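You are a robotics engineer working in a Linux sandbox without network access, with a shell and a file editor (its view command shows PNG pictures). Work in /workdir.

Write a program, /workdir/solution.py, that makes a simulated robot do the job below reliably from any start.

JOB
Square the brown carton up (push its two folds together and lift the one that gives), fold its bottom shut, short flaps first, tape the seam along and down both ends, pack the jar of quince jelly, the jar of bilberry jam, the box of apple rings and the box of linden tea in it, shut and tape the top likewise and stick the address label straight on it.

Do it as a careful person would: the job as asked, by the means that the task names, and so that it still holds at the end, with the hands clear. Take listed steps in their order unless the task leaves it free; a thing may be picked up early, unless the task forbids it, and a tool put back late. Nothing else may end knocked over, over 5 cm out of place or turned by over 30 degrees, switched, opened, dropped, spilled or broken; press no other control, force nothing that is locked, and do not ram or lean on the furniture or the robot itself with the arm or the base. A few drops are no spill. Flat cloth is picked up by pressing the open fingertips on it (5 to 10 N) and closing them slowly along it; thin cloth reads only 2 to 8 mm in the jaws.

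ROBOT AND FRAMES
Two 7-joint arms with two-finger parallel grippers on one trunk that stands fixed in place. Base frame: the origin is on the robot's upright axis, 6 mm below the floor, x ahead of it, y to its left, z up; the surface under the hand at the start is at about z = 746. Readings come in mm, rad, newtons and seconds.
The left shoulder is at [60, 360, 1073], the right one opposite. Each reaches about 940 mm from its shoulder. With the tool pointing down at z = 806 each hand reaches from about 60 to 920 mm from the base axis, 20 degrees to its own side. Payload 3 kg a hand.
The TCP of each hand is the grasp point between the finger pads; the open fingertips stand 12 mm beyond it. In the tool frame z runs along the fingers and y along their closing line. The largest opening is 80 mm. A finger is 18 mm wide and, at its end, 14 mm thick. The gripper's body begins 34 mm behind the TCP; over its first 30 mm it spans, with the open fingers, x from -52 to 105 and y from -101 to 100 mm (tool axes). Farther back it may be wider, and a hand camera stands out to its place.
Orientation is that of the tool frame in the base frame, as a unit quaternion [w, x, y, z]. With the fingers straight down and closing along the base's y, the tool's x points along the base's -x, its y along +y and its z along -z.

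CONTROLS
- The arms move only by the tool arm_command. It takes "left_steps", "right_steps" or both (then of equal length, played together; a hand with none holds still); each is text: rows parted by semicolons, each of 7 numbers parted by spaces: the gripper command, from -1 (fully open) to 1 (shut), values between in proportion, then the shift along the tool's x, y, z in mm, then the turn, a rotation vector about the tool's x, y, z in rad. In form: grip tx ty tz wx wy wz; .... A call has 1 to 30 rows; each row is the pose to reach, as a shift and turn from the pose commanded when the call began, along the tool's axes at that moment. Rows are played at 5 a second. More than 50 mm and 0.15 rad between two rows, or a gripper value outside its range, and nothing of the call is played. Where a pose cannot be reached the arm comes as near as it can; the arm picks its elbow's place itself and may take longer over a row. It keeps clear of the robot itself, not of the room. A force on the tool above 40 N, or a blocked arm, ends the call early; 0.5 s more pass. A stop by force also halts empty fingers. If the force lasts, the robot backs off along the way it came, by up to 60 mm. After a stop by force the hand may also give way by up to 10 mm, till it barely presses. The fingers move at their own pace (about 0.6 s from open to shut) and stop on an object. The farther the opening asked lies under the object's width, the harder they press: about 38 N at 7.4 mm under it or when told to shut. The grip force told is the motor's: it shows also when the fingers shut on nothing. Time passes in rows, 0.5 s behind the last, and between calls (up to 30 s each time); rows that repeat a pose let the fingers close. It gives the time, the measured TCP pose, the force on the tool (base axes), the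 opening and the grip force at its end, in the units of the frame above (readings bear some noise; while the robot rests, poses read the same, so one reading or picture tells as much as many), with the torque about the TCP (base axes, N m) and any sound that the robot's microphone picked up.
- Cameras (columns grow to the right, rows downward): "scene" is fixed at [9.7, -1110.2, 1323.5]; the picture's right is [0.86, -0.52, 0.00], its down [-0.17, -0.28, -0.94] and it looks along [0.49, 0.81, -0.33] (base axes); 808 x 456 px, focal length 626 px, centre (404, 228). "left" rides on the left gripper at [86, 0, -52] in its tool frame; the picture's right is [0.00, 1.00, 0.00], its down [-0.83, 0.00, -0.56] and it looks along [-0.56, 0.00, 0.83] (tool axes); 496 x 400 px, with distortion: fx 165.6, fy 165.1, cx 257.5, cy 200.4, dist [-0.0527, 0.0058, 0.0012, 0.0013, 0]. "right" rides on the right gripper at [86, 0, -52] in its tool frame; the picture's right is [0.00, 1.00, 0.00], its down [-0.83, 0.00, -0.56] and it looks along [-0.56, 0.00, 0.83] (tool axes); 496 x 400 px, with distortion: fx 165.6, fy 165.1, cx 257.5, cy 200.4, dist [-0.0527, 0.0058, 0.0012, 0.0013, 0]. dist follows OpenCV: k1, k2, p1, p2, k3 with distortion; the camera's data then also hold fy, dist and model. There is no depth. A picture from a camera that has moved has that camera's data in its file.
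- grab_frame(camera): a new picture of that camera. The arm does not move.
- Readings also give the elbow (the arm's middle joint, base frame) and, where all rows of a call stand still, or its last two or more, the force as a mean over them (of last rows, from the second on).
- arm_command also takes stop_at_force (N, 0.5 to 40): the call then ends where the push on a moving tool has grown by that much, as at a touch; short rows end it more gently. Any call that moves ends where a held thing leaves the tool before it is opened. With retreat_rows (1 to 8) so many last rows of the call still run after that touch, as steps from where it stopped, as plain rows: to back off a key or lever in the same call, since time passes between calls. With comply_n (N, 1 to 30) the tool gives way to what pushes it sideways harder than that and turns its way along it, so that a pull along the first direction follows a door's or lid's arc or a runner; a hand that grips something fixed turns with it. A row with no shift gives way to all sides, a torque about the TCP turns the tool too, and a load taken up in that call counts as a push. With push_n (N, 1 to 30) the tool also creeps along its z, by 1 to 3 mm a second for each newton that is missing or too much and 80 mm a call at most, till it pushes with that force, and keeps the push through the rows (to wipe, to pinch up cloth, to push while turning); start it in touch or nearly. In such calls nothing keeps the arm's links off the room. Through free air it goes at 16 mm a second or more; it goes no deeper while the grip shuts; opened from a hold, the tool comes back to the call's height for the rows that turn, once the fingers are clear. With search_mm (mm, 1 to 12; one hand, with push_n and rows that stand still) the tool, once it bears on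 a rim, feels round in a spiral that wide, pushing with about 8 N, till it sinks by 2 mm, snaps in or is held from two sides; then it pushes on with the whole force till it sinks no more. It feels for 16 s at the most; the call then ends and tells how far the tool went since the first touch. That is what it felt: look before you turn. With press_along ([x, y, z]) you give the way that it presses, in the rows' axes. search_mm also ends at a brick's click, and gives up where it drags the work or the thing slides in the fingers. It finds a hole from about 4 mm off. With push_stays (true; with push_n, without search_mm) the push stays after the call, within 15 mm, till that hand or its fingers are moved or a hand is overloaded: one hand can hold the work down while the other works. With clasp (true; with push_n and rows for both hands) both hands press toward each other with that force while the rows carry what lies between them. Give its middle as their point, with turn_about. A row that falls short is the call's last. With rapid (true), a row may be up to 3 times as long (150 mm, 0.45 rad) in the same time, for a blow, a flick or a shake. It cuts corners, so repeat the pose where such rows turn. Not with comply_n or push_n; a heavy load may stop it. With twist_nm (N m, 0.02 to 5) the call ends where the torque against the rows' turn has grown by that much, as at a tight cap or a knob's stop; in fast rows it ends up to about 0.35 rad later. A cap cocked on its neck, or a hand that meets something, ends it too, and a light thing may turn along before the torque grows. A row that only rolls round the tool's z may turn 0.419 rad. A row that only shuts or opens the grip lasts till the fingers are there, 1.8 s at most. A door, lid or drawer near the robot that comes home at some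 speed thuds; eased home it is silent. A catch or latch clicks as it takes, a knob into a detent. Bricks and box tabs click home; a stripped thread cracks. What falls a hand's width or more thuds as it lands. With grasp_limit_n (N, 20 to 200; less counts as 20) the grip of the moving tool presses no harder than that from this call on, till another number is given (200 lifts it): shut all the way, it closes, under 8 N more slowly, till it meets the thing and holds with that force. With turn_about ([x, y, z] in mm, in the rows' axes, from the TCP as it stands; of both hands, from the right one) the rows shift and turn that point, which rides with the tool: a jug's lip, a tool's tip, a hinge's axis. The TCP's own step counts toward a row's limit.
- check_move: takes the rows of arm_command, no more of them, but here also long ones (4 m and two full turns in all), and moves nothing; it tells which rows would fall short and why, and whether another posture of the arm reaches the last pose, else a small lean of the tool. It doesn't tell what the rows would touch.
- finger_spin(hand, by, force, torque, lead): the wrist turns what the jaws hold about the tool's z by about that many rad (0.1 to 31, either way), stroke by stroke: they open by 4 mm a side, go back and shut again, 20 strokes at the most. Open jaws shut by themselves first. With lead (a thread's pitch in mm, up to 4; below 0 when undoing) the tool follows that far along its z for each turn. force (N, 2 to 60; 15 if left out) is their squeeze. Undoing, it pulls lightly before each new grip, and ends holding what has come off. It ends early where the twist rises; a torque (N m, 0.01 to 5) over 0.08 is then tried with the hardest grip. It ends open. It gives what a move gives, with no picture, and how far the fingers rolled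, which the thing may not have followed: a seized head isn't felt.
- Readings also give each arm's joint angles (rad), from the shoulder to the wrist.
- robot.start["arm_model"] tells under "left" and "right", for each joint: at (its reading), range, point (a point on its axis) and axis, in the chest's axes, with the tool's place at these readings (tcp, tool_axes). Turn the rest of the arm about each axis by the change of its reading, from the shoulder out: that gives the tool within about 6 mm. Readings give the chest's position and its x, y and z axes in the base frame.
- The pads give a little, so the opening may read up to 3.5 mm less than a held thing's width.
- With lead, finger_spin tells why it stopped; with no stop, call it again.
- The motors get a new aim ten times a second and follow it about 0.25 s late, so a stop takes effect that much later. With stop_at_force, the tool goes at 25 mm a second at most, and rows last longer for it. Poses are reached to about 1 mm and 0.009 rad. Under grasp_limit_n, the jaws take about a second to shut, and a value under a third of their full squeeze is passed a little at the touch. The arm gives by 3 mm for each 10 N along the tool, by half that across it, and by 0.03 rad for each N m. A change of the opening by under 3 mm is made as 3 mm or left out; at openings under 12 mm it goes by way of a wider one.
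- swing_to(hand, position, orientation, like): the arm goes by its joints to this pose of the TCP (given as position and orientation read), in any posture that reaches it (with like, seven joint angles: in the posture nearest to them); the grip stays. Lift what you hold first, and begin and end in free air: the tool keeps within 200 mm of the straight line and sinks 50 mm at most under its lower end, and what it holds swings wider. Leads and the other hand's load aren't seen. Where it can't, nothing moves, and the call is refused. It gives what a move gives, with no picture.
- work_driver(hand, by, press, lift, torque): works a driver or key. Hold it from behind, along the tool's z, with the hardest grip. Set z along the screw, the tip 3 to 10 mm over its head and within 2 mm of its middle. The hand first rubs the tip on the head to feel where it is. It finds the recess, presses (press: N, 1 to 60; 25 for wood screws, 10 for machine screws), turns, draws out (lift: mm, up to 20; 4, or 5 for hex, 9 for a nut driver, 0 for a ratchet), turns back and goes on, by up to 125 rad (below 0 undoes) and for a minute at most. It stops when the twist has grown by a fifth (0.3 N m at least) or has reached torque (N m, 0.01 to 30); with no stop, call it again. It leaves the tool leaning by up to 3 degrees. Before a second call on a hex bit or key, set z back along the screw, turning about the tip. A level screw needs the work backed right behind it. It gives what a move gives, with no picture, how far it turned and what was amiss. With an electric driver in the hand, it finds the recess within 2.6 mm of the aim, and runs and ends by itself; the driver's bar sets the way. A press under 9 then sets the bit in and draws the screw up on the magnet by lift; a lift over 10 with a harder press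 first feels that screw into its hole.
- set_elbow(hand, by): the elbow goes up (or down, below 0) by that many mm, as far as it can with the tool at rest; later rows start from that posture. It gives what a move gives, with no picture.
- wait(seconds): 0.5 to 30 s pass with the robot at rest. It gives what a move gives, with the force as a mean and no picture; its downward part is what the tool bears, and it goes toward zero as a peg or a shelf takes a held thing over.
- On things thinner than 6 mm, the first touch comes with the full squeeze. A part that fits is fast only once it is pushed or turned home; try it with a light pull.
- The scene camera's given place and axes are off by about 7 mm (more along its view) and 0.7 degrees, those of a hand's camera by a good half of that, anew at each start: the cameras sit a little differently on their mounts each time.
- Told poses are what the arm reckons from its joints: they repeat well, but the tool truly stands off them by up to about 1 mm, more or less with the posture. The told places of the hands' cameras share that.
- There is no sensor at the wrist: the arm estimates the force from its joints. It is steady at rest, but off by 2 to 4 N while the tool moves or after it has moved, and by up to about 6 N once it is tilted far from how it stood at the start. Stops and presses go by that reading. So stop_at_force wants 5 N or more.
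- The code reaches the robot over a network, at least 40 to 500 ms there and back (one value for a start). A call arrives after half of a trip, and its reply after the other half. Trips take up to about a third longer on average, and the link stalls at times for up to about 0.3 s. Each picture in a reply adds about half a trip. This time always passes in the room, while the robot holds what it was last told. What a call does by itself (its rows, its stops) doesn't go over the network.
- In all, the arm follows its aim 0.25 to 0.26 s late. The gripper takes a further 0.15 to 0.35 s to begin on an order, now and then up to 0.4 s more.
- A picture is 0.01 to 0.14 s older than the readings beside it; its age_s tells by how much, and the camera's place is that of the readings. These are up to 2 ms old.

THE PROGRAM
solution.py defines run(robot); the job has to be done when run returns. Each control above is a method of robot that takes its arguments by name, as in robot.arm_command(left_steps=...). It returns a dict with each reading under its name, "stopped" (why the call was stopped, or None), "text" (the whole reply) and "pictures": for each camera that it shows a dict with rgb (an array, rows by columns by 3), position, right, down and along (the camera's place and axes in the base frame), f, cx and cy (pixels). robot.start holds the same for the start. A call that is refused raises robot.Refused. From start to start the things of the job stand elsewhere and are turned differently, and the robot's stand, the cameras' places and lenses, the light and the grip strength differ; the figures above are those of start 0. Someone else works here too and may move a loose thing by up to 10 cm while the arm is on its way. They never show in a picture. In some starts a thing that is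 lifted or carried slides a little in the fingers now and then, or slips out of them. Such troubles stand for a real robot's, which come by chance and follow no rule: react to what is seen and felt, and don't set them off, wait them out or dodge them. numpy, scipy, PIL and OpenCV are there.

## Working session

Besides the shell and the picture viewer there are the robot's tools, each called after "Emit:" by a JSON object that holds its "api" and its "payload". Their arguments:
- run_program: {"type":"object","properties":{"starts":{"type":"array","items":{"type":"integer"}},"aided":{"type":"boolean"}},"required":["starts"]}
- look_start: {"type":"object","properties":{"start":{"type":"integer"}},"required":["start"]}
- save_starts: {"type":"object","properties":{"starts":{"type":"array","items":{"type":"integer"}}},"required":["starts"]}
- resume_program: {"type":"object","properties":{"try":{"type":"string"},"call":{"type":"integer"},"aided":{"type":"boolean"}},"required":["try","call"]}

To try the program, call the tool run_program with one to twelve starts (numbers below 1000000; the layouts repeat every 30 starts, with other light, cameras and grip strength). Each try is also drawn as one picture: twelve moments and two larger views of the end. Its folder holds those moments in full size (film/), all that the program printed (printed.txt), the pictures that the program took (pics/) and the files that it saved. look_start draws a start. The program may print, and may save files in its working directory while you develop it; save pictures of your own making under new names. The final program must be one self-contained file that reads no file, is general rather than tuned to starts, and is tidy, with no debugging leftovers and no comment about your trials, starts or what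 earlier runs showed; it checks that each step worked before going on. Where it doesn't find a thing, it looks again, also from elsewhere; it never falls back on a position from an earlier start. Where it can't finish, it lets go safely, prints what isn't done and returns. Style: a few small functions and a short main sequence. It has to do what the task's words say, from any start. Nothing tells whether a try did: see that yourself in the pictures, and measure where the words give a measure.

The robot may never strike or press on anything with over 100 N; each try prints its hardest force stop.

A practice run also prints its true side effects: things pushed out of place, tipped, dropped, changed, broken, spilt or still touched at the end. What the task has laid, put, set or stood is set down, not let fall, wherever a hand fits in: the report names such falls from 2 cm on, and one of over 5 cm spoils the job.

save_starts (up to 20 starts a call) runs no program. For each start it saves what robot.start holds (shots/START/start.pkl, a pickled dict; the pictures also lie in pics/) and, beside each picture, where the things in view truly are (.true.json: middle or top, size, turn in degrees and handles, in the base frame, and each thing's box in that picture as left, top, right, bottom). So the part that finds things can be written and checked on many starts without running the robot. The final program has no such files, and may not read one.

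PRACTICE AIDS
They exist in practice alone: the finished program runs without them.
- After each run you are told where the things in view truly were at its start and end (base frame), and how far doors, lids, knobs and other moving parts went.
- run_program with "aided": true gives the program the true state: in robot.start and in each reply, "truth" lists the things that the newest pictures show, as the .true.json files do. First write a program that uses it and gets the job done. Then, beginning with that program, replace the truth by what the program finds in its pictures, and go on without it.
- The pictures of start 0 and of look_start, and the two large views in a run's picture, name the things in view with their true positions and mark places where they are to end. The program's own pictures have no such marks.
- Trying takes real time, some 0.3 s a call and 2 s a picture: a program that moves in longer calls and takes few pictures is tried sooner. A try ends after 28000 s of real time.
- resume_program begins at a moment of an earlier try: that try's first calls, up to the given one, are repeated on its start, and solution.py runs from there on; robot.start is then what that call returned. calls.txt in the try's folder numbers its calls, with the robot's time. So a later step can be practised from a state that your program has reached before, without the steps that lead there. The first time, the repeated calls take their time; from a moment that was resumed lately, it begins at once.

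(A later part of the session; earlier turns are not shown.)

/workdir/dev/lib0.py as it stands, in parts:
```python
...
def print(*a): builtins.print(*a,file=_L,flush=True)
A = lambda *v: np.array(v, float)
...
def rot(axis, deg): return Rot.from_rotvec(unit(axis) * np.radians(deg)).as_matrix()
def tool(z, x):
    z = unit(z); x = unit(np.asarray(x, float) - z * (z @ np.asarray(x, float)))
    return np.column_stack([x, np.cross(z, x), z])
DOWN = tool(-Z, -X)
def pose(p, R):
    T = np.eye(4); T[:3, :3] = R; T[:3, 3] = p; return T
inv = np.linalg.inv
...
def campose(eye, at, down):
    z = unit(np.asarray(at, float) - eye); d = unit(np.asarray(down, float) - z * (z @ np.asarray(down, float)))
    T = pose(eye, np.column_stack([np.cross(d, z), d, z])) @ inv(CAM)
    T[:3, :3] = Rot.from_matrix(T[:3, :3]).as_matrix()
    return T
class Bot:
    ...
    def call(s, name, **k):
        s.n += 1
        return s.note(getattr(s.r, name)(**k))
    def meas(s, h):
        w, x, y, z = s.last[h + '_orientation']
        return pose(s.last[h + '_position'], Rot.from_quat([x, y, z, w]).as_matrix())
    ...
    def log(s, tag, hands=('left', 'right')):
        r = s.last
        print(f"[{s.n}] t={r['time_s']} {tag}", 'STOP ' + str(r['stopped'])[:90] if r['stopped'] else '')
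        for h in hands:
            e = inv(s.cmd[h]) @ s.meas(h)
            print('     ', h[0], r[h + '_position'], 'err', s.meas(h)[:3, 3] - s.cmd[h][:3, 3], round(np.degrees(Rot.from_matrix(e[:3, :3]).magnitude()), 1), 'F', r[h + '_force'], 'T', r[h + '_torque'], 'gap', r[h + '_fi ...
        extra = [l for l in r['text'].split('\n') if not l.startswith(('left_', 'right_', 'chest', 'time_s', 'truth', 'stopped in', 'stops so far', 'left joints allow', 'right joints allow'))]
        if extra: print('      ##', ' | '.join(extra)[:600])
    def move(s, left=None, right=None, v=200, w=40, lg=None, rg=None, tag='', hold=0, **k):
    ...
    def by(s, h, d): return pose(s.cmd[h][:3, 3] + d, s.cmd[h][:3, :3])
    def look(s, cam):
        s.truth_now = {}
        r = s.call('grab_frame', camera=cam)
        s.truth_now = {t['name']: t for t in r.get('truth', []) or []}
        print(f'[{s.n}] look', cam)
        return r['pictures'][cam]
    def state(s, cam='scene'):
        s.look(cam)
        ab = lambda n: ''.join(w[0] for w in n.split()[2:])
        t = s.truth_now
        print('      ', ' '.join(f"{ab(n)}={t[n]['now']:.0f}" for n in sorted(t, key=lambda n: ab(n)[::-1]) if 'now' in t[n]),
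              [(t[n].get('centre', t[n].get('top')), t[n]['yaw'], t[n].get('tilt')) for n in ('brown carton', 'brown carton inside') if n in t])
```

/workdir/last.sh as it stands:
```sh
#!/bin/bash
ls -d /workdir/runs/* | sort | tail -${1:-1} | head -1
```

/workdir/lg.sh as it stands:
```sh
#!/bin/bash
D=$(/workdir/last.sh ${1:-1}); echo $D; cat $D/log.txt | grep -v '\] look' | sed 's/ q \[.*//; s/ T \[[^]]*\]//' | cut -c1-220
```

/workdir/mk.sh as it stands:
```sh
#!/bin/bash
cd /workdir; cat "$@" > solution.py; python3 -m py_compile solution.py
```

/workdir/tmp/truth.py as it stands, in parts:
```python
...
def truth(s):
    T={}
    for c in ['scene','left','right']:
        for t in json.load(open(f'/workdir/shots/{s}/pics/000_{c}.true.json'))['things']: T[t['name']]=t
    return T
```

View /workdir/tmp/m.png

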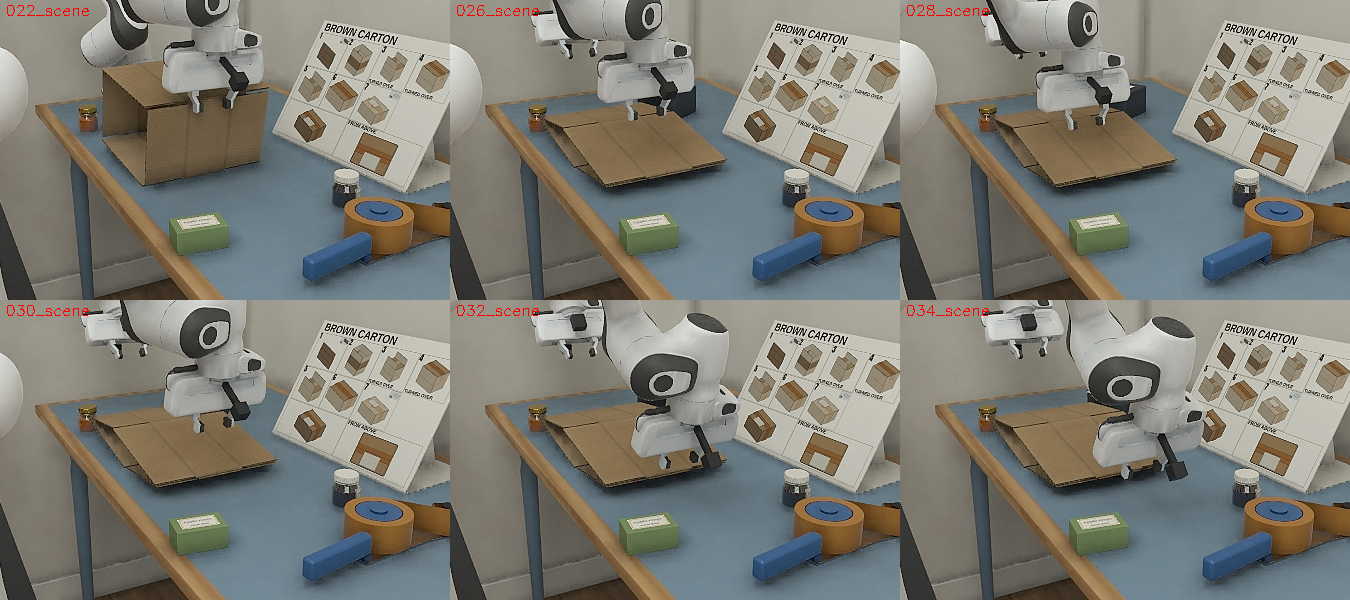

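```bash
cd /workdir && sed -i "s/str(r\['stopped'\])\[:90\]/str(r['stopped'])[:400]/" dev/lib0.py && cat > dev/e3.py <<'E'
def run(robot):
    b = Bot(robot)
    zt = 733
    R = rot(Z, 2); u, v = R[:, 0], R[:, 1]
    c = A(556, 139, zt)
    sd = lambda t: np.sin(np.radians(t)); cd = lambda t: np.cos(np.radians(t))
    RR = lambda t: R @ rot(X, t) @ tool(-Z, -Y)
    RL = lambda t: R @ rot(X, -t) @ tool(-Z, Y)
    def at(Rr, y, z, tip=A(-9, 0, 12)): return pose(c + v * y + Z * z - Rr @ tip, Rr)
    def nook(t, dz): return at(RR(0), -120 - 170 * cd(t) - 4 * sd(t) - 46 * max(0, np.tan(np.radians(t - 90))), 8 + 170 * sd(t) + dz, A(-10, 0, -34))
    def wall(t, r, tilt): return at(RR(tilt), -120 - r * cd(t) - 4 * sd(t), 4 + r * sd(t) - 4 * cd(t))
    b.move(right=[nook(55, 30), nook(65, 25), nook(75, 20), nook(85, 15), nook(90, 15)], left=[at(RL(a), 121, z) for a, z in ((20, 9), (26, 12), (30, 14), (35, 16), (38, 20))], v=60, hold=2); b.state()
    b.move(right=nook(90, -10), stop_at_force=8); b.state(); b.look('right')
    b.move(right=b.cmd['right'], push_n=8, push_stays=True, hold=4); b.state()
    print(b.last['text'])
    b.move(left=b.by('left', A(0, 150, 150))); b.state()
    dz = b.cmd['right'][2, 3] - nook(90, 0)[2, 3]; print('dz', dz)
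    b.move(right=[nook(t, dz) for t in (95, 100, 105, 110)], v=40, hold=2, push_n=8); b.state()
    b.move(right=[wall(t, 118, (110 - t) / 4) for t in (120, 125, 130, 135, 140, 145, 150)], v=60, hold=2); b.state()
    b.move(right=[wall(t, 118, (110 - t) / 4) for t in range(135, 30, -10)], v=80, hold=2); b.state()
E
./mk.sh dev/lib0.py dev/e3.py
```

```text
(no output)
```

Emit:
{"api": "resume_program", "payload": {"try": "005_start5", "call": 15, "aided": true}}

```text
start 5: the program ran to its end; ended at 49 s after 15 calls; force stops 0; side effects: none; picture: runs/009_start5/film.png
truly, at the start (base frame, mm): jar of quince jelly middle [427.0, 408.0, 764.0], turned 179.0 degrees; brown carton inside top [511.0, 136.0, 822.0], turned -88.0 degrees; jar of bilberry jam middle [736.0, -221.0, 764.0], turned 68.0 degrees; box of apple rings middle [432.0, -239.0, 753.0], turned -98.0 degrees; box of linden tea middle [600.0, 367.0, 751.0], turned 173.0 degrees; address label middle [751.0, 377.0, 808.0], turned -59.0 degrees; brown carton back bottom flap middle [469.0, -35.0, 745.0], turned to 0.0 degrees (shut 90.0, open 0.0); brown carton right bottom flap middle [475.0, -70.0, 738.0], turned to -0.0 degrees (shut 90.0, open 0.0); brown carton back wall middle [563.0, -31.0, 745.0], turned to 178.0 degrees (shut 90.0, open 0.0); brown carton right wall middle [565.0, -67.0, 738.0], turned to 2.0 degrees (shut 90.0, open 0.0); brown carton left bottom flap middle [464.0, 170.0, 742.0], turned to 0.0 degrees (shut 90.0, open 0.0); brown carton left wall middle [554.0, 173.0, 742.0], turned to 2.0 degrees (shut 90.0, open 0.0); brown carton front bottom flap middle [462.0, 134.0, 735.0], turned to 0.0 degrees (shut 90.0, open 0.0); brown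 carton left top flap middle [644.0, 177.0, 742.0], turned to 0.0 degrees (shut 90.0, open 0.0); brown carton back top flap middle [657.0, -27.0, 745.0], turned to 0.0 degrees (shut 90.0, open 0.0); label feeder middle [773.0, 390.0, 771.0], turned -59.0 degrees
truly, at the end (base frame, mm): brown carton middle [549.0, 386.0, 735.0], turned -87.0 degrees; jar of quince jelly middle [418.0, 524.0, 764.0], turned 175.0 degrees; jar of bilberry jam middle [736.0, -221.0, 764.0], turned 68.0 degrees; box of apple rings middle [432.0, -239.0, 753.0], turned -98.0 degrees; box of linden tea middle [594.0, 547.0, 751.0], turned 179.0 degrees; brown carton left wall middle [546.0, 437.0, 787.0], turned to 34.6 degrees (shut 90.0, open 0.0); brown carton left top flap middle [636.0, 442.0, 787.0], turned to 0.2 degrees (shut 90.0, open 0.0); brown carton left bottom flap middle [456.0, 432.0, 786.0], turned to 1.6 degrees (shut 90.0, open 0.0); brown carton back wall middle [556.0, 247.0, 835.0], turned to 145.4 degrees (shut 90.0, open 0.0); brown carton front top flap middle [642.0, 391.0, 735.0], turned to 0.0 degrees (shut 90.0, open 0.0); brown carton front bottom flap middle [455.0, 382.0, 735.0], turned to 0.1 degrees (shut 90.0, open 0.0); brown carton back top flap middle [649.0, 251.0, 835.0], turned to 0.0 degrees (shut 90.0, open 0.0); brown carton back bottom flap middle [462.0, 242.0, 835.0], turned to 0.2 degrees (shut 90.0, open 0.0); brown carton right wall middle [558.0, 195.0, 784.0], turned to 34.6 degrees (shut 90.0, open 0.0); label feeder middle [773.0, 390.0, 771.0], turned -59.0 degrees; brown carton right top flap middle [648.0, 200.0, 784.0], turned to -0.0 degrees (shut 90.0, open 0.0)
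truly, parts that move: brown carton back bottom flap turns from 90 (shut) to 0 (open) degrees: 0 at the start, 0 to 0.2 on the way, 0.2 at the end; brown carton right bottom flap turns from 90 (shut) to 0 (open) degrees: -0 at the start, -0.1 to -0 on the way, -0.1 at the end; brown carton back wall turns from 90 (shut) to 0 (open) degrees: 178 at the start, 85.5 to 178 on the way, 145.4 at the end; brown carton right wall turns from 90 (shut) to 0 (open) degrees: 2 at the start, 2 to 94.5 on the way, 34.6 at the end; brown carton left bottom flap turns from 90 (shut) to 0 (open) degrees: 0 at the start, 0 to 2.1 on the way, 1.6 at the end; brown carton left wall turns from 90 (shut) to 0 (open) degrees: 2 at the start, 2 to 94.5 on the way, 34.6 at the end; brown carton front bottom flap turns from 90 (shut) to 0 (open) degrees: 0 at the start, 0 to 0.5 on the way, 0.1 at the end; brown carton left top flap turns from 90 (shut) to 0 (open) degrees: 0 at the start, 0 to 0.2 on the way, 0.2 at the end
```

```bash
cd /workdir; ./lg.sh | grep -v '^left_\|^right_\|^chest'; CROP=200,100,650,400 ./show.py -1 4 300 scene:0,3,4,5,6 right:0
```

```text
/workdir/runs/009_start5
[1] t=27.0  
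      l [550.7, 274.2, 757.1] err [-0.6 -0.2  0.2] 0.5 F [0.7, 3.0, -0.7] gap 49.9 0.0
      r [561.2, 6.6, 900.9] err [0.5 1.5 8.9] 0.7 F [-2.0, -0.8, 17.3] gap 50.3 1.1
       bbf=0 lbf=0 rbf=-0 btf=0 ltf=0 rtf=-0 bw=86 lw=94 rw=94 [([557.0, 138.0, 744.0], -87.0, 4), ([512.0, 130.0, 830.0], -87.0, None)]
[3] t=28.9  STOP stopped in row 1 (right hand): the force on the tool changed by as much as was asked; the commanded pose now lies on the row's line, as far along as the tool got
      r [561.4, 6.7, 900.1] err [ 0.7  1.6 33.1] 0.6 F [0.2, 0.1, -0.2] gap 49.9 0.5
       bbf=0 lbf=0 rbf=-0 btf=0 ltf=0 rtf=-0 bw=86 lw=94 rw=94 [([557.0, 138.0, 744.0], -87.0, 4), ([512.0, 130.0, 830.0], -87.0, None)]
[6] t=31.9  
      r [561.5, 5.3, 887.6] err [  0.1  -1.4 -12.5] 0.6 F [1.3, 1.3, 0.4] gap 49.9 0.0
       bbf=0 fbf=0 lbf=0 rbf=-0 btf=0 ftf=0 ltf=0 rtf=-0 bw=89 lw=91 rw=91 [([557.0, 136.0, 735.0], -88.0, 0)]
time_s: 31.9
right joints allow a turn about the tool's z of: [3.665, -3.316]
stops so far: 1, the hardest at 40 N
[8] t=34.5  
      l [550.8, 425.7, 906.2] err [-0.5  1.3 -0.7] 0.5 F [-1.1, 0.1, 1.1] gap 49.9 0.1
       bbf=0 fbf=0 lbf=0 rbf=-0 btf=0 ltf=0 rtf=-0 bw=119 lw=61 rw=61 [([555.0, 220.0, 735.0], -88.0, 0)]
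dz 10.600000000000023
[10] t=38.1  
      r [559.7, 46.5, 837.0] err [  0.5  -0.2 -40.3] 0.4 F [1.6, 0.1, 1.5] gap 49.9 0.0
       bbf=0 fbf=0 lbf=2 rbf=-0 btf=0 ftf=0 ltf=0 rtf=-0 bw=130 lw=50 rw=50 [([554.0, 289.0, 735.0], -87.0, 0)]
[12] t=41.8  
      r [556.0, 113.6, 812.5] err [-0.9  1.2 -0.3] 0.2 F [0.6, 2.8, -1.1] gap 49.9 0.1
       bbf=0 lbf=2 rbf=-0 btf=0 ftf=0 ltf=0 rtf=-0 bw=143 lw=37 rw=37 [([549.0, 386.0, 735.0], -87.0, 0)]
[14] t=48.0  
      r [563.7, -91.4, 809.7] err [-0.4  0.8 -0.2] 0.2 F [2.2, 1.5, 0.8] gap 49.9 0.1
       bbf=0 fbf=0 lbf=2 btf=0 ftf=0 ltf=0 rtf=-0 bw=145 lw=35 rw=35 [([549.0, 386.0, 735.0], -87.0, 0)]
```

View /workdir/tmp/m.png

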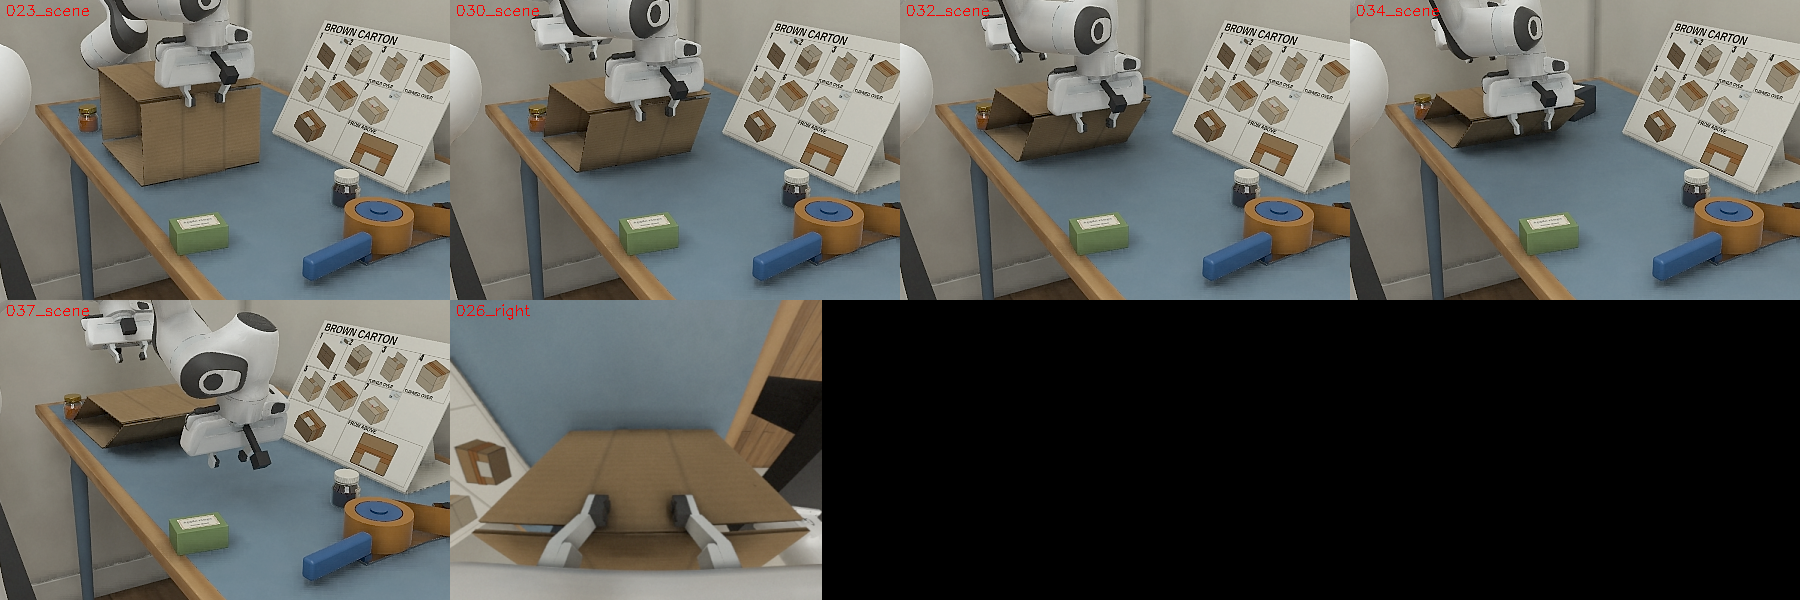

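```bash
cd /workdir && sed -n 20,25p runs/006_start5/calls.txt; cat > dev/e3.py <<'E'
sd = lambda t: np.sin(np.radians(t)); cd = lambda t: np.cos(np.radians(t))
def run(robot):
    b = Bot(robot)
    zt = 733
    R = rot(Z, 2); u, v = R[:, 0], R[:, 1]
    c = A(555, 139, zt)
    RR = lambda t: R @ rot(X, t) @ DOWN
    RL = lambda t: R @ rot(X, -t) @ tool(-Z, Y)
    def at(Rr, y, z, tip=A(-9, 0, 12), x=0): return pose(c + u * x + v * y + Z * z - Rr @ tip, Rr)
    g = 65
    def wall(t, r, tilt, dy=0, dz=0): return at(RR(tilt), dy - 120 - r * cd(t) - 4 * sd(t), dz + 4 + r * sd(t) - 4 * cd(t), A(0, -g / 2, 12))
    b.move(right=[wall(35, 130, 30, -60, 60), wall(35, 130, 60, -50, -5), wall(35, 130, 60, 0, -3)], left=at(RL(10), 122, 7), rg=g, v=100); b.state()
    ts = (45, 55, 65, 75, 85, 92)
    b.move(right=[wall(t, 130, 60 - (t - 35) / 57 * 15) for t in ts], left=[at(RL(a), 121 + a / 10, 3 + 18 * sd(a)) for a in (12, 16, 22, 28, 35, 38)], v=60, hold=2); b.state()
    b.move(right=wall(92, 130, 45, 0, -7), v=20, hold=2); b.state()
    b.move(left=b.by('left', A(0, 15, 0)), right=b.cmd['right'], v=20, hold=2); b.state()
    b.move(left=b.by('left', A(0, 40, 120))); b.state()
    # left bottom flap, pushed in with a level shut hand
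    H = R @ rot(X, -80) @ DOWN
    H = H @ rot(Z, -90)
    print(H)
    b.move(left=[at(RL(80), 200, 150, x=-100, tip=A(0, 0, 12))], lg=0); b.look('left')
    b.move(left=[at(RL(80), 135, 120, x=-80, tip=A(0, 0, 12)), at(RL(80), 85, 120, x=-70, tip=A(0, 0, 12))], v=50, hold=2); b.state()
    b.move(left=[at(RL(80), 160, 120, x=-80, tip=A(0, 0, 12))], v=50); b.state()
E
./mk.sh dev/lib0.py dev/e3.py
```

```text
20 29.1 s grab_frame
21 31.5 s arm_command
22 34.5 s arm_command
23 35.0 s grab_frame
24 46.1 s wait
25 46.4 s grab_frame
```

Emit:
{"api": "resume_program", "payload": {"try": "006_start5", "call": 22, "aided": true}}

```text
start 5: the program ran to its end; ended at 59 s after 16 calls; force stops 2, the hardest at 46 N; side effects: parcel right is still touched; picture: runs/010_start5/film.png
truly, at the start (base frame, mm): jar of quince jelly middle [427.0, 408.0, 764.0], turned 179.0 degrees; brown carton inside top [511.0, 136.0, 822.0], turned -88.0 degrees; jar of bilberry jam middle [736.0, -221.0, 764.0], turned 68.0 degrees; box of apple rings middle [432.0, -239.0, 753.0], turned -98.0 degrees; box of linden tea middle [600.0, 367.0, 751.0], turned 173.0 degrees; address label middle [751.0, 377.0, 808.0], turned -59.0 degrees; brown carton back bottom flap middle [469.0, -35.0, 745.0], turned to 0.0 degrees (shut 90.0, open 0.0); brown carton right bottom flap middle [475.0, -70.0, 738.0], turned to -0.0 degrees (shut 90.0, open 0.0); brown carton back wall middle [563.0, -31.0, 745.0], turned to 178.0 degrees (shut 90.0, open 0.0); brown carton right wall middle [565.0, -67.0, 738.0], turned to 2.0 degrees (shut 90.0, open 0.0); brown carton left bottom flap middle [464.0, 170.0, 742.0], turned to 0.0 degrees (shut 90.0, open 0.0);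 brown carton left wall middle [554.0, 173.0, 742.0], turned to 2.0 degrees (shut 90.0, open 0.0); brown carton front bottom flap middle [462.0, 134.0, 735.0], turned to 0.0 degrees (shut 90.0, open 0.0); brown carton left top flap middle [644.0, 177.0, 742.0], turned to 0.0 degrees (shut 90.0, open 0.0); brown carton back top flap middle [657.0, -27.0, 745.0], turned to 0.0 degrees (shut 90.0, open 0.0); label feeder middle [773.0, 390.0, 771.0], turned -59.0 degrees
truly, at the end (base frame, mm): brown carton middle [552.0, 212.0, 735.0], turned -88.0 degrees; jar of quince jelly middle [427.0, 404.0, 764.0], turned 176.0 degrees; brown carton inside top [507.0, 210.0, 822.0], turned -88.0 degrees; jar of bilberry jam middle [736.0, -221.0, 764.0], turned 68.0 degrees; box of apple rings middle [432.0, -239.0, 753.0], turned -98.0 degrees; brown carton left bottom flap middle [459.0, 290.0, 813.0], turned to 0.0 degrees (shut 90.0, open 0.0); brown carton right wall middle [558.0, 50.0, 811.0], turned to 61.8 degrees (shut 90.0, open 0.0); brown carton back wall middle [555.0, 132.0, 889.0], turned to 118.2 degrees (shut 90.0, open 0.0); brown carton left wall middle [549.0, 293.0, 813.0], turned to 61.8 degrees (shut 90.0, open 0.0); brown carton right top flap middle [648.0, 53.0, 811.0], turned to -0.0 degrees (shut 90.0, open 0.0); brown carton right bottom flap middle [468.0, 47.0, 811.0], turned to -0.0 degrees (shut 90.0, open 0.0); brown carton back top flap middle [648.0, 135.0, 889.0], turned to 0.1 degrees (shut 90.0, open 0.0); brown carton back bottom flap middle [461.0, 128.0, 889.0], turned to 0.1 degrees (shut 90.0, open 0.0); brown carton front bottom flap middle [458.0, 208.0, 735.0], turned to 0.4 degrees (shut 90.0, open 0.0); brown carton left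 top flap middle [639.0, 296.0, 813.0], turned to 0.0 degrees (shut 90.0, open 0.0); brown carton front top flap middle [645.0, 215.0, 736.0], turned to 1.1 degrees (shut 90.0, open 0.0)
truly, parts that move: brown carton back bottom flap turns from 90 (shut) to 0 (open) degrees: 0 at the start, 0 to 0.1 on the way, 0.1 at the end; brown carton right bottom flap turns from 90 (shut) to 0 (open) degrees: -0 at the start, -0 to -0 on the way, -0 at the end; brown carton back wall turns from 90 (shut) to 0 (open) degrees: 178 at the start, 88.8 to 178 on the way, 118.2 at the end; brown carton right wall turns from 90 (shut) to 0 (open) degrees: 2 at the start, 2 to 91.2 on the way, 61.8 at the end; brown carton left bottom flap turns from 90 (shut) to 0 (open) degrees: 0 at the start, 0 to 0 on the way, 0 at the end; brown carton left wall turns from 90 (shut) to 0 (open) degrees: 2 at the start, 2 to 91.2 on the way, 61.8 at the end; brown carton front bottom flap turns from 90 (shut) to 0 (open) degrees: 0 at the start, 0 to 0.5 on the way, 0.4 at the end; brown carton left top flap turns from 90 (shut) to 0 (open) degrees: 0 at the start, 0 to 0 on the way, 0 at the end
```

```bash
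cd /workdir; ./lg.sh | grep -v '^left_\|^right_\|^chest'; CROP=200,100,650,400 ./show.py -1 4 300 scene:0,2,4,5,6 left:0
```

```text
/workdir/runs/010_start5
[1] t=39.3  
      l [550.8, 272.1, 750.9] err [0.4 0.2 0.6] 0.3 F [1.0, 2.0, 0.1] gap 49.9 0.0
      r [563.1, -83.8, 840.1] err [ 0.3 -0.   0.7] 0.6 F [1.3, 0.9, 0.4] gap 65.1 0.0
       bbf=0 lbf=0 rbf=-0 btf=0 ltf=0 rtf=-0 bw=146 lw=34 rw=34 [([555.0, 139.0, 735.0], -88.0, 0), ([511.0, 138.0, 822.0], -88.0, None)]
[3] t=43.9  
      l [550.0, 278.7, 752.3] err [-0.1  0.5  1.3] 0.3 F [0.7, 2.2, 2.0] gap 49.9 0.1
      r [558.4, 33.2, 898.6] err [-0.3 -0.9  0.1] 0.3 F [0.1, -0.2, 0.9] gap 65.1 0.9
       bbf=0 fbf=0 lbf=0 rbf=-0 btf=0 ftf=1 ltf=0 rtf=-0 bw=89 lw=91 rw=91 [([555.0, 140.0, 735.0], -88.0, 0)]
[5] t=46.1  
      r [557.9, 33.8, 895.7] err [-0.8 -0.3  4.2] 0.8 F [-2.5, -0.1, 10.7] gap 65.9 3.3
       bbf=0 fbf=0 lbf=0 rbf=-0 btf=0 ftf=1 ltf=0 rtf=-0 bw=89 lw=91 rw=91 [([555.0, 140.0, 735.0], -88.0, 0)]
[7] t=48.8  
      l [549.8, 293.5, 751.7] err [-0.3  0.3  0.7] 0.7 F [-1.1, -2.2, 3.9] gap 49.9 0.1
      r [558.1, 34.2, 895.6] err [-0.6  0.1  4.1] 0.6 F [-1.6, 0.9, 10.5] gap 65.9 3.8
       bbf=0 fbf=0 lbf=0 rbf=-0 btf=0 ftf=1 ltf=0 rtf=-0 bw=89 lw=91 rw=91 [([555.0, 140.0, 735.0], -88.0, 0)]
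[9] t=51.1  
      l [549.7, 333.3, 871.3] err [-0.4  0.1  0.3] 0.3 F [1.2, 0.6, 0.3] gap 49.9 0.0
       bbf=0 fbf=0 lbf=0 rbf=-0 btf=0 ftf=1 ltf=0 rtf=-0 bw=89 lw=91 rw=91 [([555.0, 140.0, 735.0], -88.0, 0)]
[[ 0.  -1.   0. ]
 [-0.2 -0.  -1. ]
 [ 1.  -0.  -0.2]]
[11] t=53.7  
      l [448.2, 347.0, 886.4] err [ 0.5 -0.2  1.3] 0.3 F [0.5, -0.2, 4.6] gap 0.0 31.9
[13] t=55.6  STOP stopped in row 3 (left hand): the force on the tool passed its limit at 40 N (the readings are from after the stop); the commanded pose is now the measured one
      l [450.8, 345.0, 883.7] err [-30.9 111.7  28.6] 2.2 F [0.0, 2.2, 1.7] gap 2.0 0.0
       bbf=0 fbf=0 lbf=0 rbf=-0 btf=0 ftf=1 ltf=0 rtf=-0 bw=116 lw=64 rw=64 [([551.0, 205.0, 735.0], -88.0, 0)]
[15] t=57.8  STOP stopped in row 4 (left hand): the force on the tool passed its limit at 46 N (the readings are from after the stop); the commanded pose is now the measured one
      l [460.2, 336.9, 876.4] err [-8.9 29.  21.3] 7.2 F [-0.9, 1.8, -0.1] gap 0.0 0.1
       bbf=0 fbf=0 lbf=0 rbf=-0 btf=0 ftf=1 ltf=0 rtf=-0 bw=118 lw=62 rw=62 [([552.0, 211.0, 735.0], -88.0, 0), ([507.0, 210.0, 822.0], -88.0, None)]
```

View /workdir/tmp/m.png

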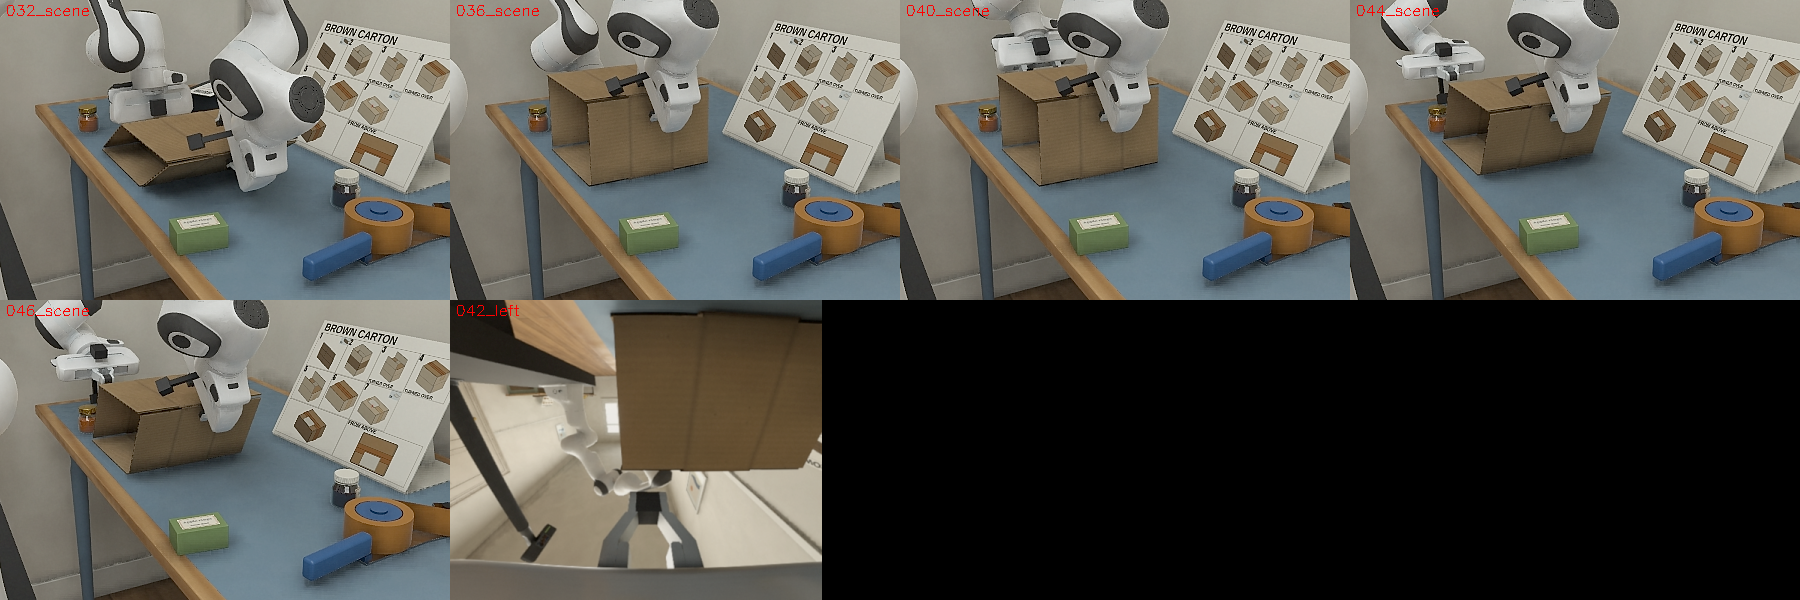

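```bash
cd /workdir && cat > dev/e3.py <<'E'
sd = lambda t: np.sin(np.radians(t)); cd = lambda t: np.cos(np.radians(t))
def run(robot):
    b = Bot(robot)
    zt = 733
    R = rot(Z, 2); u, v = R[:, 0], R[:, 1]
    c = A(555, 140, zt)
    def at(Rr, x, y, z, tip=A(0, 0, 12)): return pose(c + u * x + v * y + Z * z - Rr @ tip, Rr)
    H0 = R @ rot(X, -80) @ DOWN
    H = lambda a: R @ rot(Z, a) @ rot(X, -80) @ tool(-Z, -Y)
    b.move(left=[at(H0, -50, 200, 190), at(H(0), -100, 160, 110)], lg=0); b.look('left')
    def flap(t, r=50): return at(H(t * 0.7), -46.5 - r * cd(t) - 4 * sd(t), 120 - r * sd(t) + 4 * cd(t), 100)
    for t1 in (20, 45, 90):
        b.move(left=[flap(t) for t in np.linspace(-10, t1, 5)], v=60, hold=1); b.state()
        b.move(left=[flap(t) for t in np.linspace(t1, -10, 4)[1:]], v=60); b.state()
    b.call('wait', seconds=10); b.state()
    b.move(left=[flap(t) for t in np.linspace(-10, 115, 7)], v=60, hold=1); b.state()
    b.move(left=[flap(t) for t in np.linspace(115, 10, 5)[1:]], v=60); b.state()
    b.move(right=b.by('right', A(0, -100, 40)), v=40); b.state()
E
./mk.sh dev/lib0.py dev/e3.py
```

```text
(no output)
```

Emit:
{"api": "resume_program", "payload": {"try": "010_start5", "call": 31, "aided": true}}

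```text
start 5: the program ran to its end; ended at 101 s after 22 calls; force stops 0; side effects: none; picture: runs/011_start5/film.png
truly, at the start (base frame, mm): jar of quince jelly middle [427.0, 408.0, 764.0], turned 179.0 degrees; brown carton inside top [511.0, 136.0, 822.0], turned -88.0 degrees; jar of bilberry jam middle [736.0, -221.0, 764.0], turned 68.0 degrees; box of apple rings middle [432.0, -239.0, 753.0], turned -98.0 degrees; box of linden tea middle [600.0, 367.0, 751.0], turned 173.0 degrees; address label middle [751.0, 377.0, 808.0], turned -59.0 degrees; brown carton back bottom flap middle [469.0, -35.0, 745.0], turned to 0.0 degrees (shut 90.0, open 0.0); brown carton right bottom flap middle [475.0, -70.0, 738.0], turned to -0.0 degrees (shut 90.0, open 0.0); brown carton back wall middle [563.0, -31.0, 745.0], turned to 178.0 degrees (shut 90.0, open 0.0); brown carton right wall middle [565.0, -67.0, 738.0], turned to 2.0 degrees (shut 90.0, open 0.0); brown carton left bottom flap middle [464.0, 170.0, 742.0], turned to 0.0 degrees (shut 90.0, open 0.0); brown carton left wall middle [554.0, 173.0, 742.0], turned to 2.0 degrees (shut 90.0, open 0.0); brown carton front bottom flap middle [462.0, 134.0, 735.0], turned to 0.0 degrees (shut 90.0, open 0.0); brown carton left top flap middle [644.0, 177.0, 742.0], turned to 0.0 degrees (shut 90.0, open 0.0); brown carton back top flap middle [657.0, -27.0, 745.0], turned to 0.0 degrees (shut 90.0, open 0.0); label feeder middle [773.0, 390.0, 771.0], turned -59.0 degrees
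truly, at the end (base frame, mm): jar of quince jelly middle [427.0, 408.0, 764.0], turned 179.0 degrees; jar of bilberry jam middle [736.0, -221.0, 764.0], turned 68.0 degrees; box of apple rings middle [432.0, -239.0, 753.0], turned -98.0 degrees; box of linden tea middle [600.0, 367.0, 751.0], turned 173.0 degrees; brown carton left bottom flap middle [503.0, 235.0, 821.0], turned to 43.0 degrees (shut 90.0, open 0.0); brown carton left wall middle [584.0, 258.0, 822.0], turned to 84.8 degrees (shut 90.0, open 0.0); brown carton right wall middle [563.0, 15.0, 822.0], turned to 84.8 degrees (shut 90.0, open 0.0); brown carton back bottom flap middle [480.0, 137.0, 909.0], turned to 1.6 degrees (shut 90.0, open 0.0); brown carton front bottom flap middle [479.0, 152.0, 736.0], turned to -1.9 degrees (shut 90.0, open 0.0); brown carton right top flap middle [652.0, 7.0, 821.0], turned to -0.0 degrees (shut 90.0, open 0.0); brown carton right bottom flap middle [473.0, 23.0, 823.0], turned to -0.0 degrees (shut 90.0, open 0.0); brown carton back wall middle [574.0, 129.0, 909.0], turned to 95.2 degrees (shut 90.0, open 0.0); brown carton back top flap middle [667.0, 120.0, 907.0], turned to 0.1 degrees (shut 90.0, open 0.0); brown carton left top flap middle [673.0, 250.0, 821.0], turned to 0.0 degrees (shut 90.0, open 0.0); brown carton front top flap middle [666.0, 136.0, 735.0], turned to 1.1 degrees (shut 90.0, open 0.0); blue tape gun middle [664.0, -372.0, 762.0], turned 12.0 degrees
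truly, parts that move: brown carton back bottom flap turns from 90 (shut) to 0 (open) degrees: 0 at the start, 0 to 1.7 on the way, 1.6 at the end; brown carton right bottom flap turns from 90 (shut) to 0 (open) degrees: -0 at the start, -0 to -0 on the way, -0 at the end; brown carton back wall turns from 90 (shut) to 0 (open) degrees: 178 at the start, 88.8 to 178 on the way, 95.2 at the end; brown carton right wall turns from 90 (shut) to 0 (open) degrees: 2 at the start, 2 to 91.2 on the way, 84.8 at the end; brown carton left bottom flap turns from 90 (shut) to 0 (open) degrees: 0 at the start, 0 to 81.1 on the way, 43 at the end; brown carton left wall turns from 90 (shut) to 0 (open) degrees: 2 at the start, 2 to 91.2 on the way, 84.8 at the end; brown carton front bottom flap turns from 90 (shut) to 0 (open) degrees: 0 at the start, -1.9 to 0.5 on the way, -1.9 at the end; brown carton left top flap turns from 90 (shut) to 0 (open) degrees: 0 at the start, 0 to 0 on the way, 0 at the end
```

```bash
cd /workdir; ./lg.sh | grep -v '^left_\|^right_\|^chest'; CROP=150,100,600,400 ./show.py -1 4 300 scene:2,4,5,7,8,9 left:0
```

```text
/workdir/runs/011_start5
[1] t=57.0  
      l [449.8, 308.2, 845.4] err [ 0.7 -0.   0.3] 0.5 F [0.6, 0.0, 2.3] gap 0.0 31.7
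[3] t=60.0  
      l [453.0, 257.7, 835.0] err [-0.2  3.1 -0.1] 0.5 F [-1.0, 8.3, 1.8] gap 0.0 31.5
       bbf=0 fbf=0 lbf=18 rbf=-0 btf=0 ftf=1 ltf=0 rtf=-0 bw=90 lw=90 rw=90 [([556.0, 140.0, 735.0], -88.0, 0)]
[5] t=62.0  
      l [456.7, 281.2, 835.6] err [0.3 0.2 0.5] 0.3 F [0.1, 0.8, 0.9] gap 0.0 31.7
       bbf=0 fbf=0 lbf=6 rbf=-0 btf=0 ftf=1 ltf=0 rtf=-0 bw=89 lw=91 rw=91 [([556.0, 140.0, 735.0], -88.0, 0)]
[7] t=65.7  
      l [460.4, 238.3, 835.3] err [-0.4  4.   0.2] 0.7 F [-3.1, 10.6, 1.2] gap 0.0 31.5
       bbf=0 fbf=0 lbf=43 rbf=-0 btf=0 ftf=1 ltf=0 rtf=-0 bw=90 lw=90 rw=90 [([556.0, 140.0, 735.0], -88.0, 0)]
[9] t=68.5  
      l [456.8, 280.6, 835.4] err [ 0.4 -0.4  0.3] 0.3 F [-1.4, -0.5, 0.0] gap 0.0 31.4
       bbf=0 fbf=0 lbf=20 rbf=-0 btf=0 ftf=1 ltf=0 rtf=-0 bw=89 lw=91 rw=91 [([556.0, 139.0, 735.0], -87.0, 0)]
[11] t=72.7  
      l [487.1, 215.8, 834.8] err [-4.3  2.6 -0.3] 2.1 F [-10.9, 16.3, 1.6] gap 0.0 32.1
       bbf=1 fbf=-0 lbf=75 rbf=-0 btf=0 ftf=1 ltf=0 rtf=-0 bw=92 lw=88 rw=88 []
[13] t=75.9  
      l [456.9, 281.6, 835.0] err [ 0.5  0.6 -0.1] 0.5 F [0.2, 0.4, 0.7] gap 0.0 31.6
       bbf=1 fbf=0 lbf=39 rbf=-0 btf=0 ftf=1 ltf=0 rtf=-0 bw=91 lw=89 rw=89 [([562.0, 144.0, 735.0], -88.0, 0)]
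       bbf=1 fbf=0 lbf=39 rbf=-0 btf=0 ftf=1 ltf=0 rtf=-0 bw=91 lw=89 rw=89 [([562.0, 144.0, 735.0], -88.0, 0)]
[17] t=91.7  
      l [511.0, 213.6, 835.1] err [-0.8  0.1  0. ] 0.3 F [-4.4, 4.7, -1.3] gap 0.0 31.3
       bbf=2 fbf=0 lbf=81 rbf=-0 btf=0 ftf=1 ltf=0 rtf=-0 bw=92 lw=88 rw=88 []
[19] t=95.5  
      l [452.7, 263.0, 835.2] err [-0.1 -0.5  0.1] 0.4 F [-0.2, 1.1, 1.9] gap 0.0 31.9
       bbf=2 fbf=0 lbf=43 rbf=-0 btf=0 ftf=1 ltf=0 rtf=-0 bw=92 lw=88 rw=88 []
[21] t=99.8  
      r [558.0, -65.8, 932.8] err [-0.3 -0.1 -2.6] 1.0 F [1.9, 2.6, -1.0] gap 65.1 0.0
       bbf=2 fbf=-2 lbf=43 rbf=-0 btf=0 ftf=1 ltf=0 rtf=-0 bw=95 lw=85 rw=85 []
```

View /workdir/tmp/m.png

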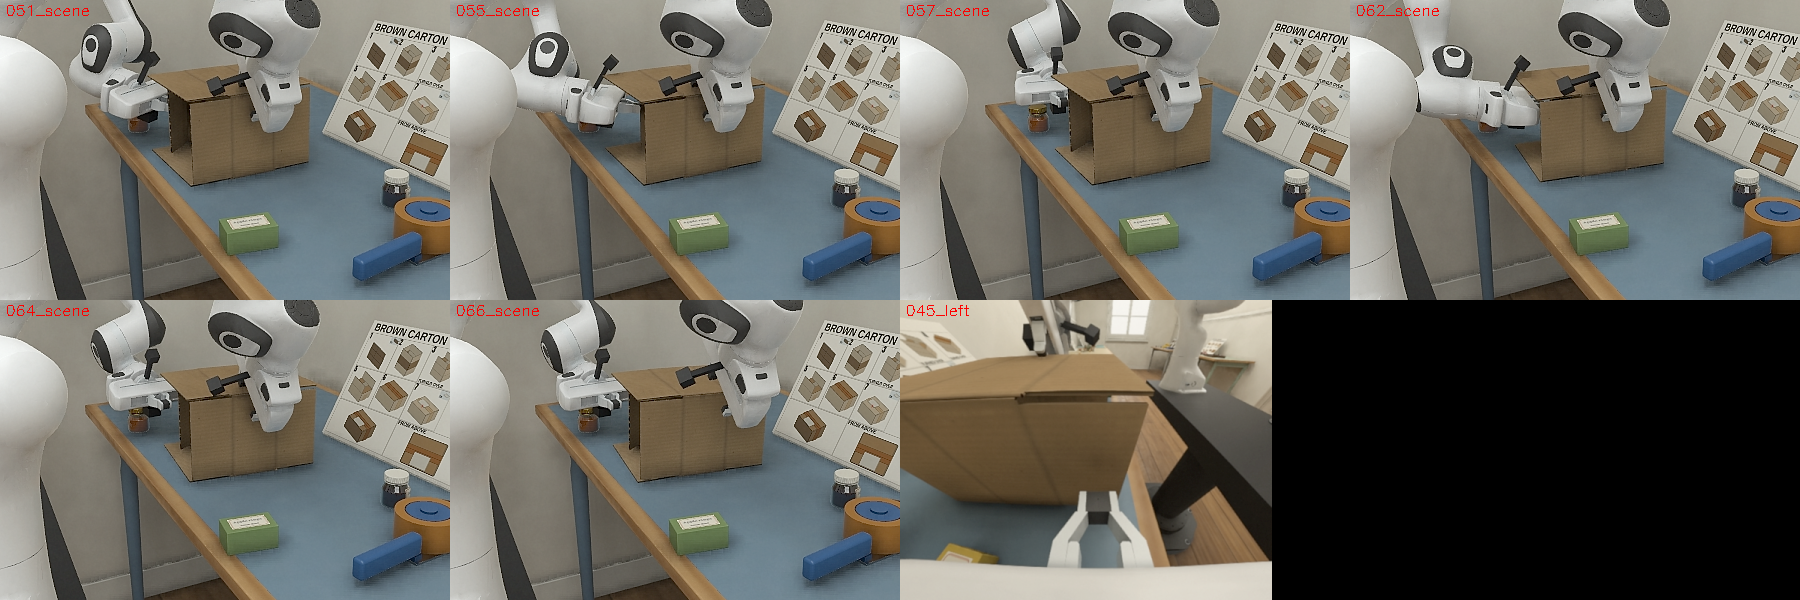

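```bash
cd /workdir && cat >> dev/lib0.py <<'E'
sd = lambda t: np.sin(np.radians(t)); cd = lambda t: np.cos(np.radians(t))
def at(R, p, tip=A(0, 0, 12)): return pose(p - R @ tip, R)
E
cat > dev/e4.py <<'E'
def run(robot):
    b = Bot(robot)
    t = b.truth['blue tape gun']; zt = t['foot_top_z'][0]
    G = pose(t['centre'], rot(Z, t['yaw']))
    grip = pose([-45, -16.5, 2], DOWN)
    T = G @ grip
    up = lambda T, h: pose(T[:3, 3] + Z * h, T[:3, :3])
    b.move(right=up(T, 60), rg=50); b.move(right=T, v=80, hold=2); b.look('right')
    b.move(rg=0, hold=2); b.move(right=up(T, 100), v=80, hold=3); b.look('right'); print(b.truth_now.get('blue tape gun'))
    roller = (inv(grip) @ A(142.5, -51.5, 0, 1))[:3]
    def gun(x, z, al): return at(rot(Y, al) @ rot(X, 90) @ DOWN, A(x, -60, zt + z), roller)
    b.move(right=up(T, 280))
    b.move(right=gun(590, 60, 80), left=campose(A(520, 130, zt + 110), A(520, -60, zt + 20), Z), hold=3)
    b.look('right'); print(b.truth_now.get('blue tape gun')); b.look('left')
    b.move(right=gun(590, 15, 80), stop_at_force=8); b.look('left')
    z = (b.meas('right') @ [*roller, 1])[2] - zt; print('z', z)
    b.move(right=gun(590, z - 4, 80), v=20, hold=3)
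    for x in (570, 530, 480):
        b.move(right=gun(x, z - 4, 80), v=30, hold=3); b.look('left'); print(b.truth_now.get('blue tape gun'))
    b.look('right')
    b.move(right=gun(450, z + 20, 80), v=30, hold=3); b.look('left')
    for al in (110, 125, 140):
        b.move(right=gun(450, z + 30, al), v=30, hold=3); b.look('left')
    b.move(right=gun(420, z + 40, 140), v=30, hold=3); b.look('left'); b.look('right'); print(list(b.truth_now))
E
./mk.sh dev/lib0.py dev/e4.py
```

```text
(no output)
```

Emit:
{"api": "run_program", "payload": {"starts": [19], "aided": true}}

```text
start 19: the program ran to its end; ended at 43 s after 31 calls; force stops 0; side effects: parcel gun is still touched; picture: runs/012_start19/film.png
truly, at the start (base frame, mm): jar of quince jelly middle [327.0, 259.0, 768.0], turned 126.0 degrees; brown carton inside top [440.0, 61.0, 826.0], turned -88.0 degrees; jar of bilberry jam middle [518.0, -306.0, 768.0], turned -172.0 degrees; box of apple rings middle [599.0, -288.0, 757.0], turned 12.0 degrees; box of linden tea middle [373.0, 360.0, 755.0], turned -141.0 degrees; address label middle [614.0, 296.0, 812.0], turned -88.0 degrees; brown carton right top flap middle [580.0, -140.0, 742.0], turned to -0.0 degrees (shut 90.0, open 0.0); brown carton back top flap middle [583.0, -105.0, 749.0], turned to 0.0 degrees (shut 90.0, open 0.0); brown carton right wall middle [490.0, -143.0, 742.0], turned to 2.0 degrees (shut 90.0, open 0.0); brown carton back wall middle [490.0, -108.0, 749.0], turned to 178.0 degrees (shut 90.0, open 0.0); blue tape gun middle [532.0, -435.0, 766.0], turned 7.0 degrees; brown carton right bottom flap middle [401.0, -145.0, 742.0], turned to -0.0 degrees (shut 90.0, open 0.0); brown carton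 back bottom flap middle [396.0, -110.0, 749.0], turned to 0.0 degrees (shut 90.0, open 0.0); label feeder middle [639.0, 297.0, 775.0], turned -88.0 degrees; leaflet middle [877.0, -62.0, 870.0], turned -88.0 degrees; brown carton front top flap middle [579.0, 65.0, 739.0], turned to 0.0 degrees (shut 90.0, open 0.0)
truly, at the end (base frame, mm): jar of quince jelly middle [327.0, 259.0, 768.0], turned 126.0 degrees; brown carton inside top [440.0, 61.0, 826.0], turned -88.0 degrees; jar of bilberry jam middle [518.0, -306.0, 768.0], turned -172.0 degrees; box of apple rings middle [599.0, -288.0, 757.0], turned 12.0 degrees; box of linden tea middle [373.0, 360.0, 755.0], turned -141.0 degrees; address label middle [614.0, 296.0, 812.0], turned -88.0 degrees; blue tape gun middle [561.0, -61.0, 853.0], turned 180.0 degrees; brown carton left wall middle [484.0, 97.0, 746.0], turned to 2.0 degrees (shut 90.0, open 0.0); brown carton front top flap middle [578.0, 65.0, 739.0], turned to 0.0 degrees (shut 90.0, open 0.0); brown carton left top flap middle [574.0, 100.0, 746.0], turned to 0.0 degrees (shut 90.0, open 0.0); brown carton back top flap middle [583.0, -105.0, 748.0], turned to 0.4 degrees (shut 90.0, open 0.0); brown carton front bottom flap middle [391.0, 60.0, 739.0], turned to 0.0 degrees (shut 90.0, open 0.0); brown carton back wall middle [489.0, -108.0, 749.0], turned to 178.0 degrees (shut 90.0, open 0.0); brown carton right top flap middle [580.0, -140.0, 742.0], turned to -0.1 degrees (shut 90.0, open 0.0); brown carton left bottom flap middle [394.0, 95.0, 746.0], turned to 0.0 degrees (shut 90.0, open 0.0); brown carton right wall middle [490.0, -143.0, 742.0], turned to 2.0 degrees (shut 90.0, open 0.0)
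truly, parts that move: brown carton right top flap turns from 90 (shut) to 0 (open) degrees: -0 at the start, -0.1 to -0 on the way, -0.1 at the end; brown carton back top flap turns from 90 (shut) to 0 (open) degrees: 0 at the start, 0 to 0.5 on the way, 0.4 at the end; brown carton right wall turns from 90 (shut) to 0 (open) degrees: 2 at the start, 2 to 2 on the way, 2 at the end; brown carton back wall turns from 90 (shut) to 0 (open) degrees: 178 at the start, 178 to 178 on the way, 178 at the end; brown carton right bottom flap turns from 90 (shut) to 0 (open) degrees: -0 at the start, -0 to -0 on the way, -0 at the end; brown carton back bottom flap turns from 90 (shut) to 0 (open) degrees: 0 at the start, 0 to 0 on the way, 0 at the end; brown carton front top flap turns from 90 (shut) to 0 (open) degrees: 0 at the start, 0 to 0 on the way, 0 at the end; brown carton left top flap turns from 90 (shut) to 0 (open) degrees: 0 at the start, 0 to 0 on the way, 0 at the end
```

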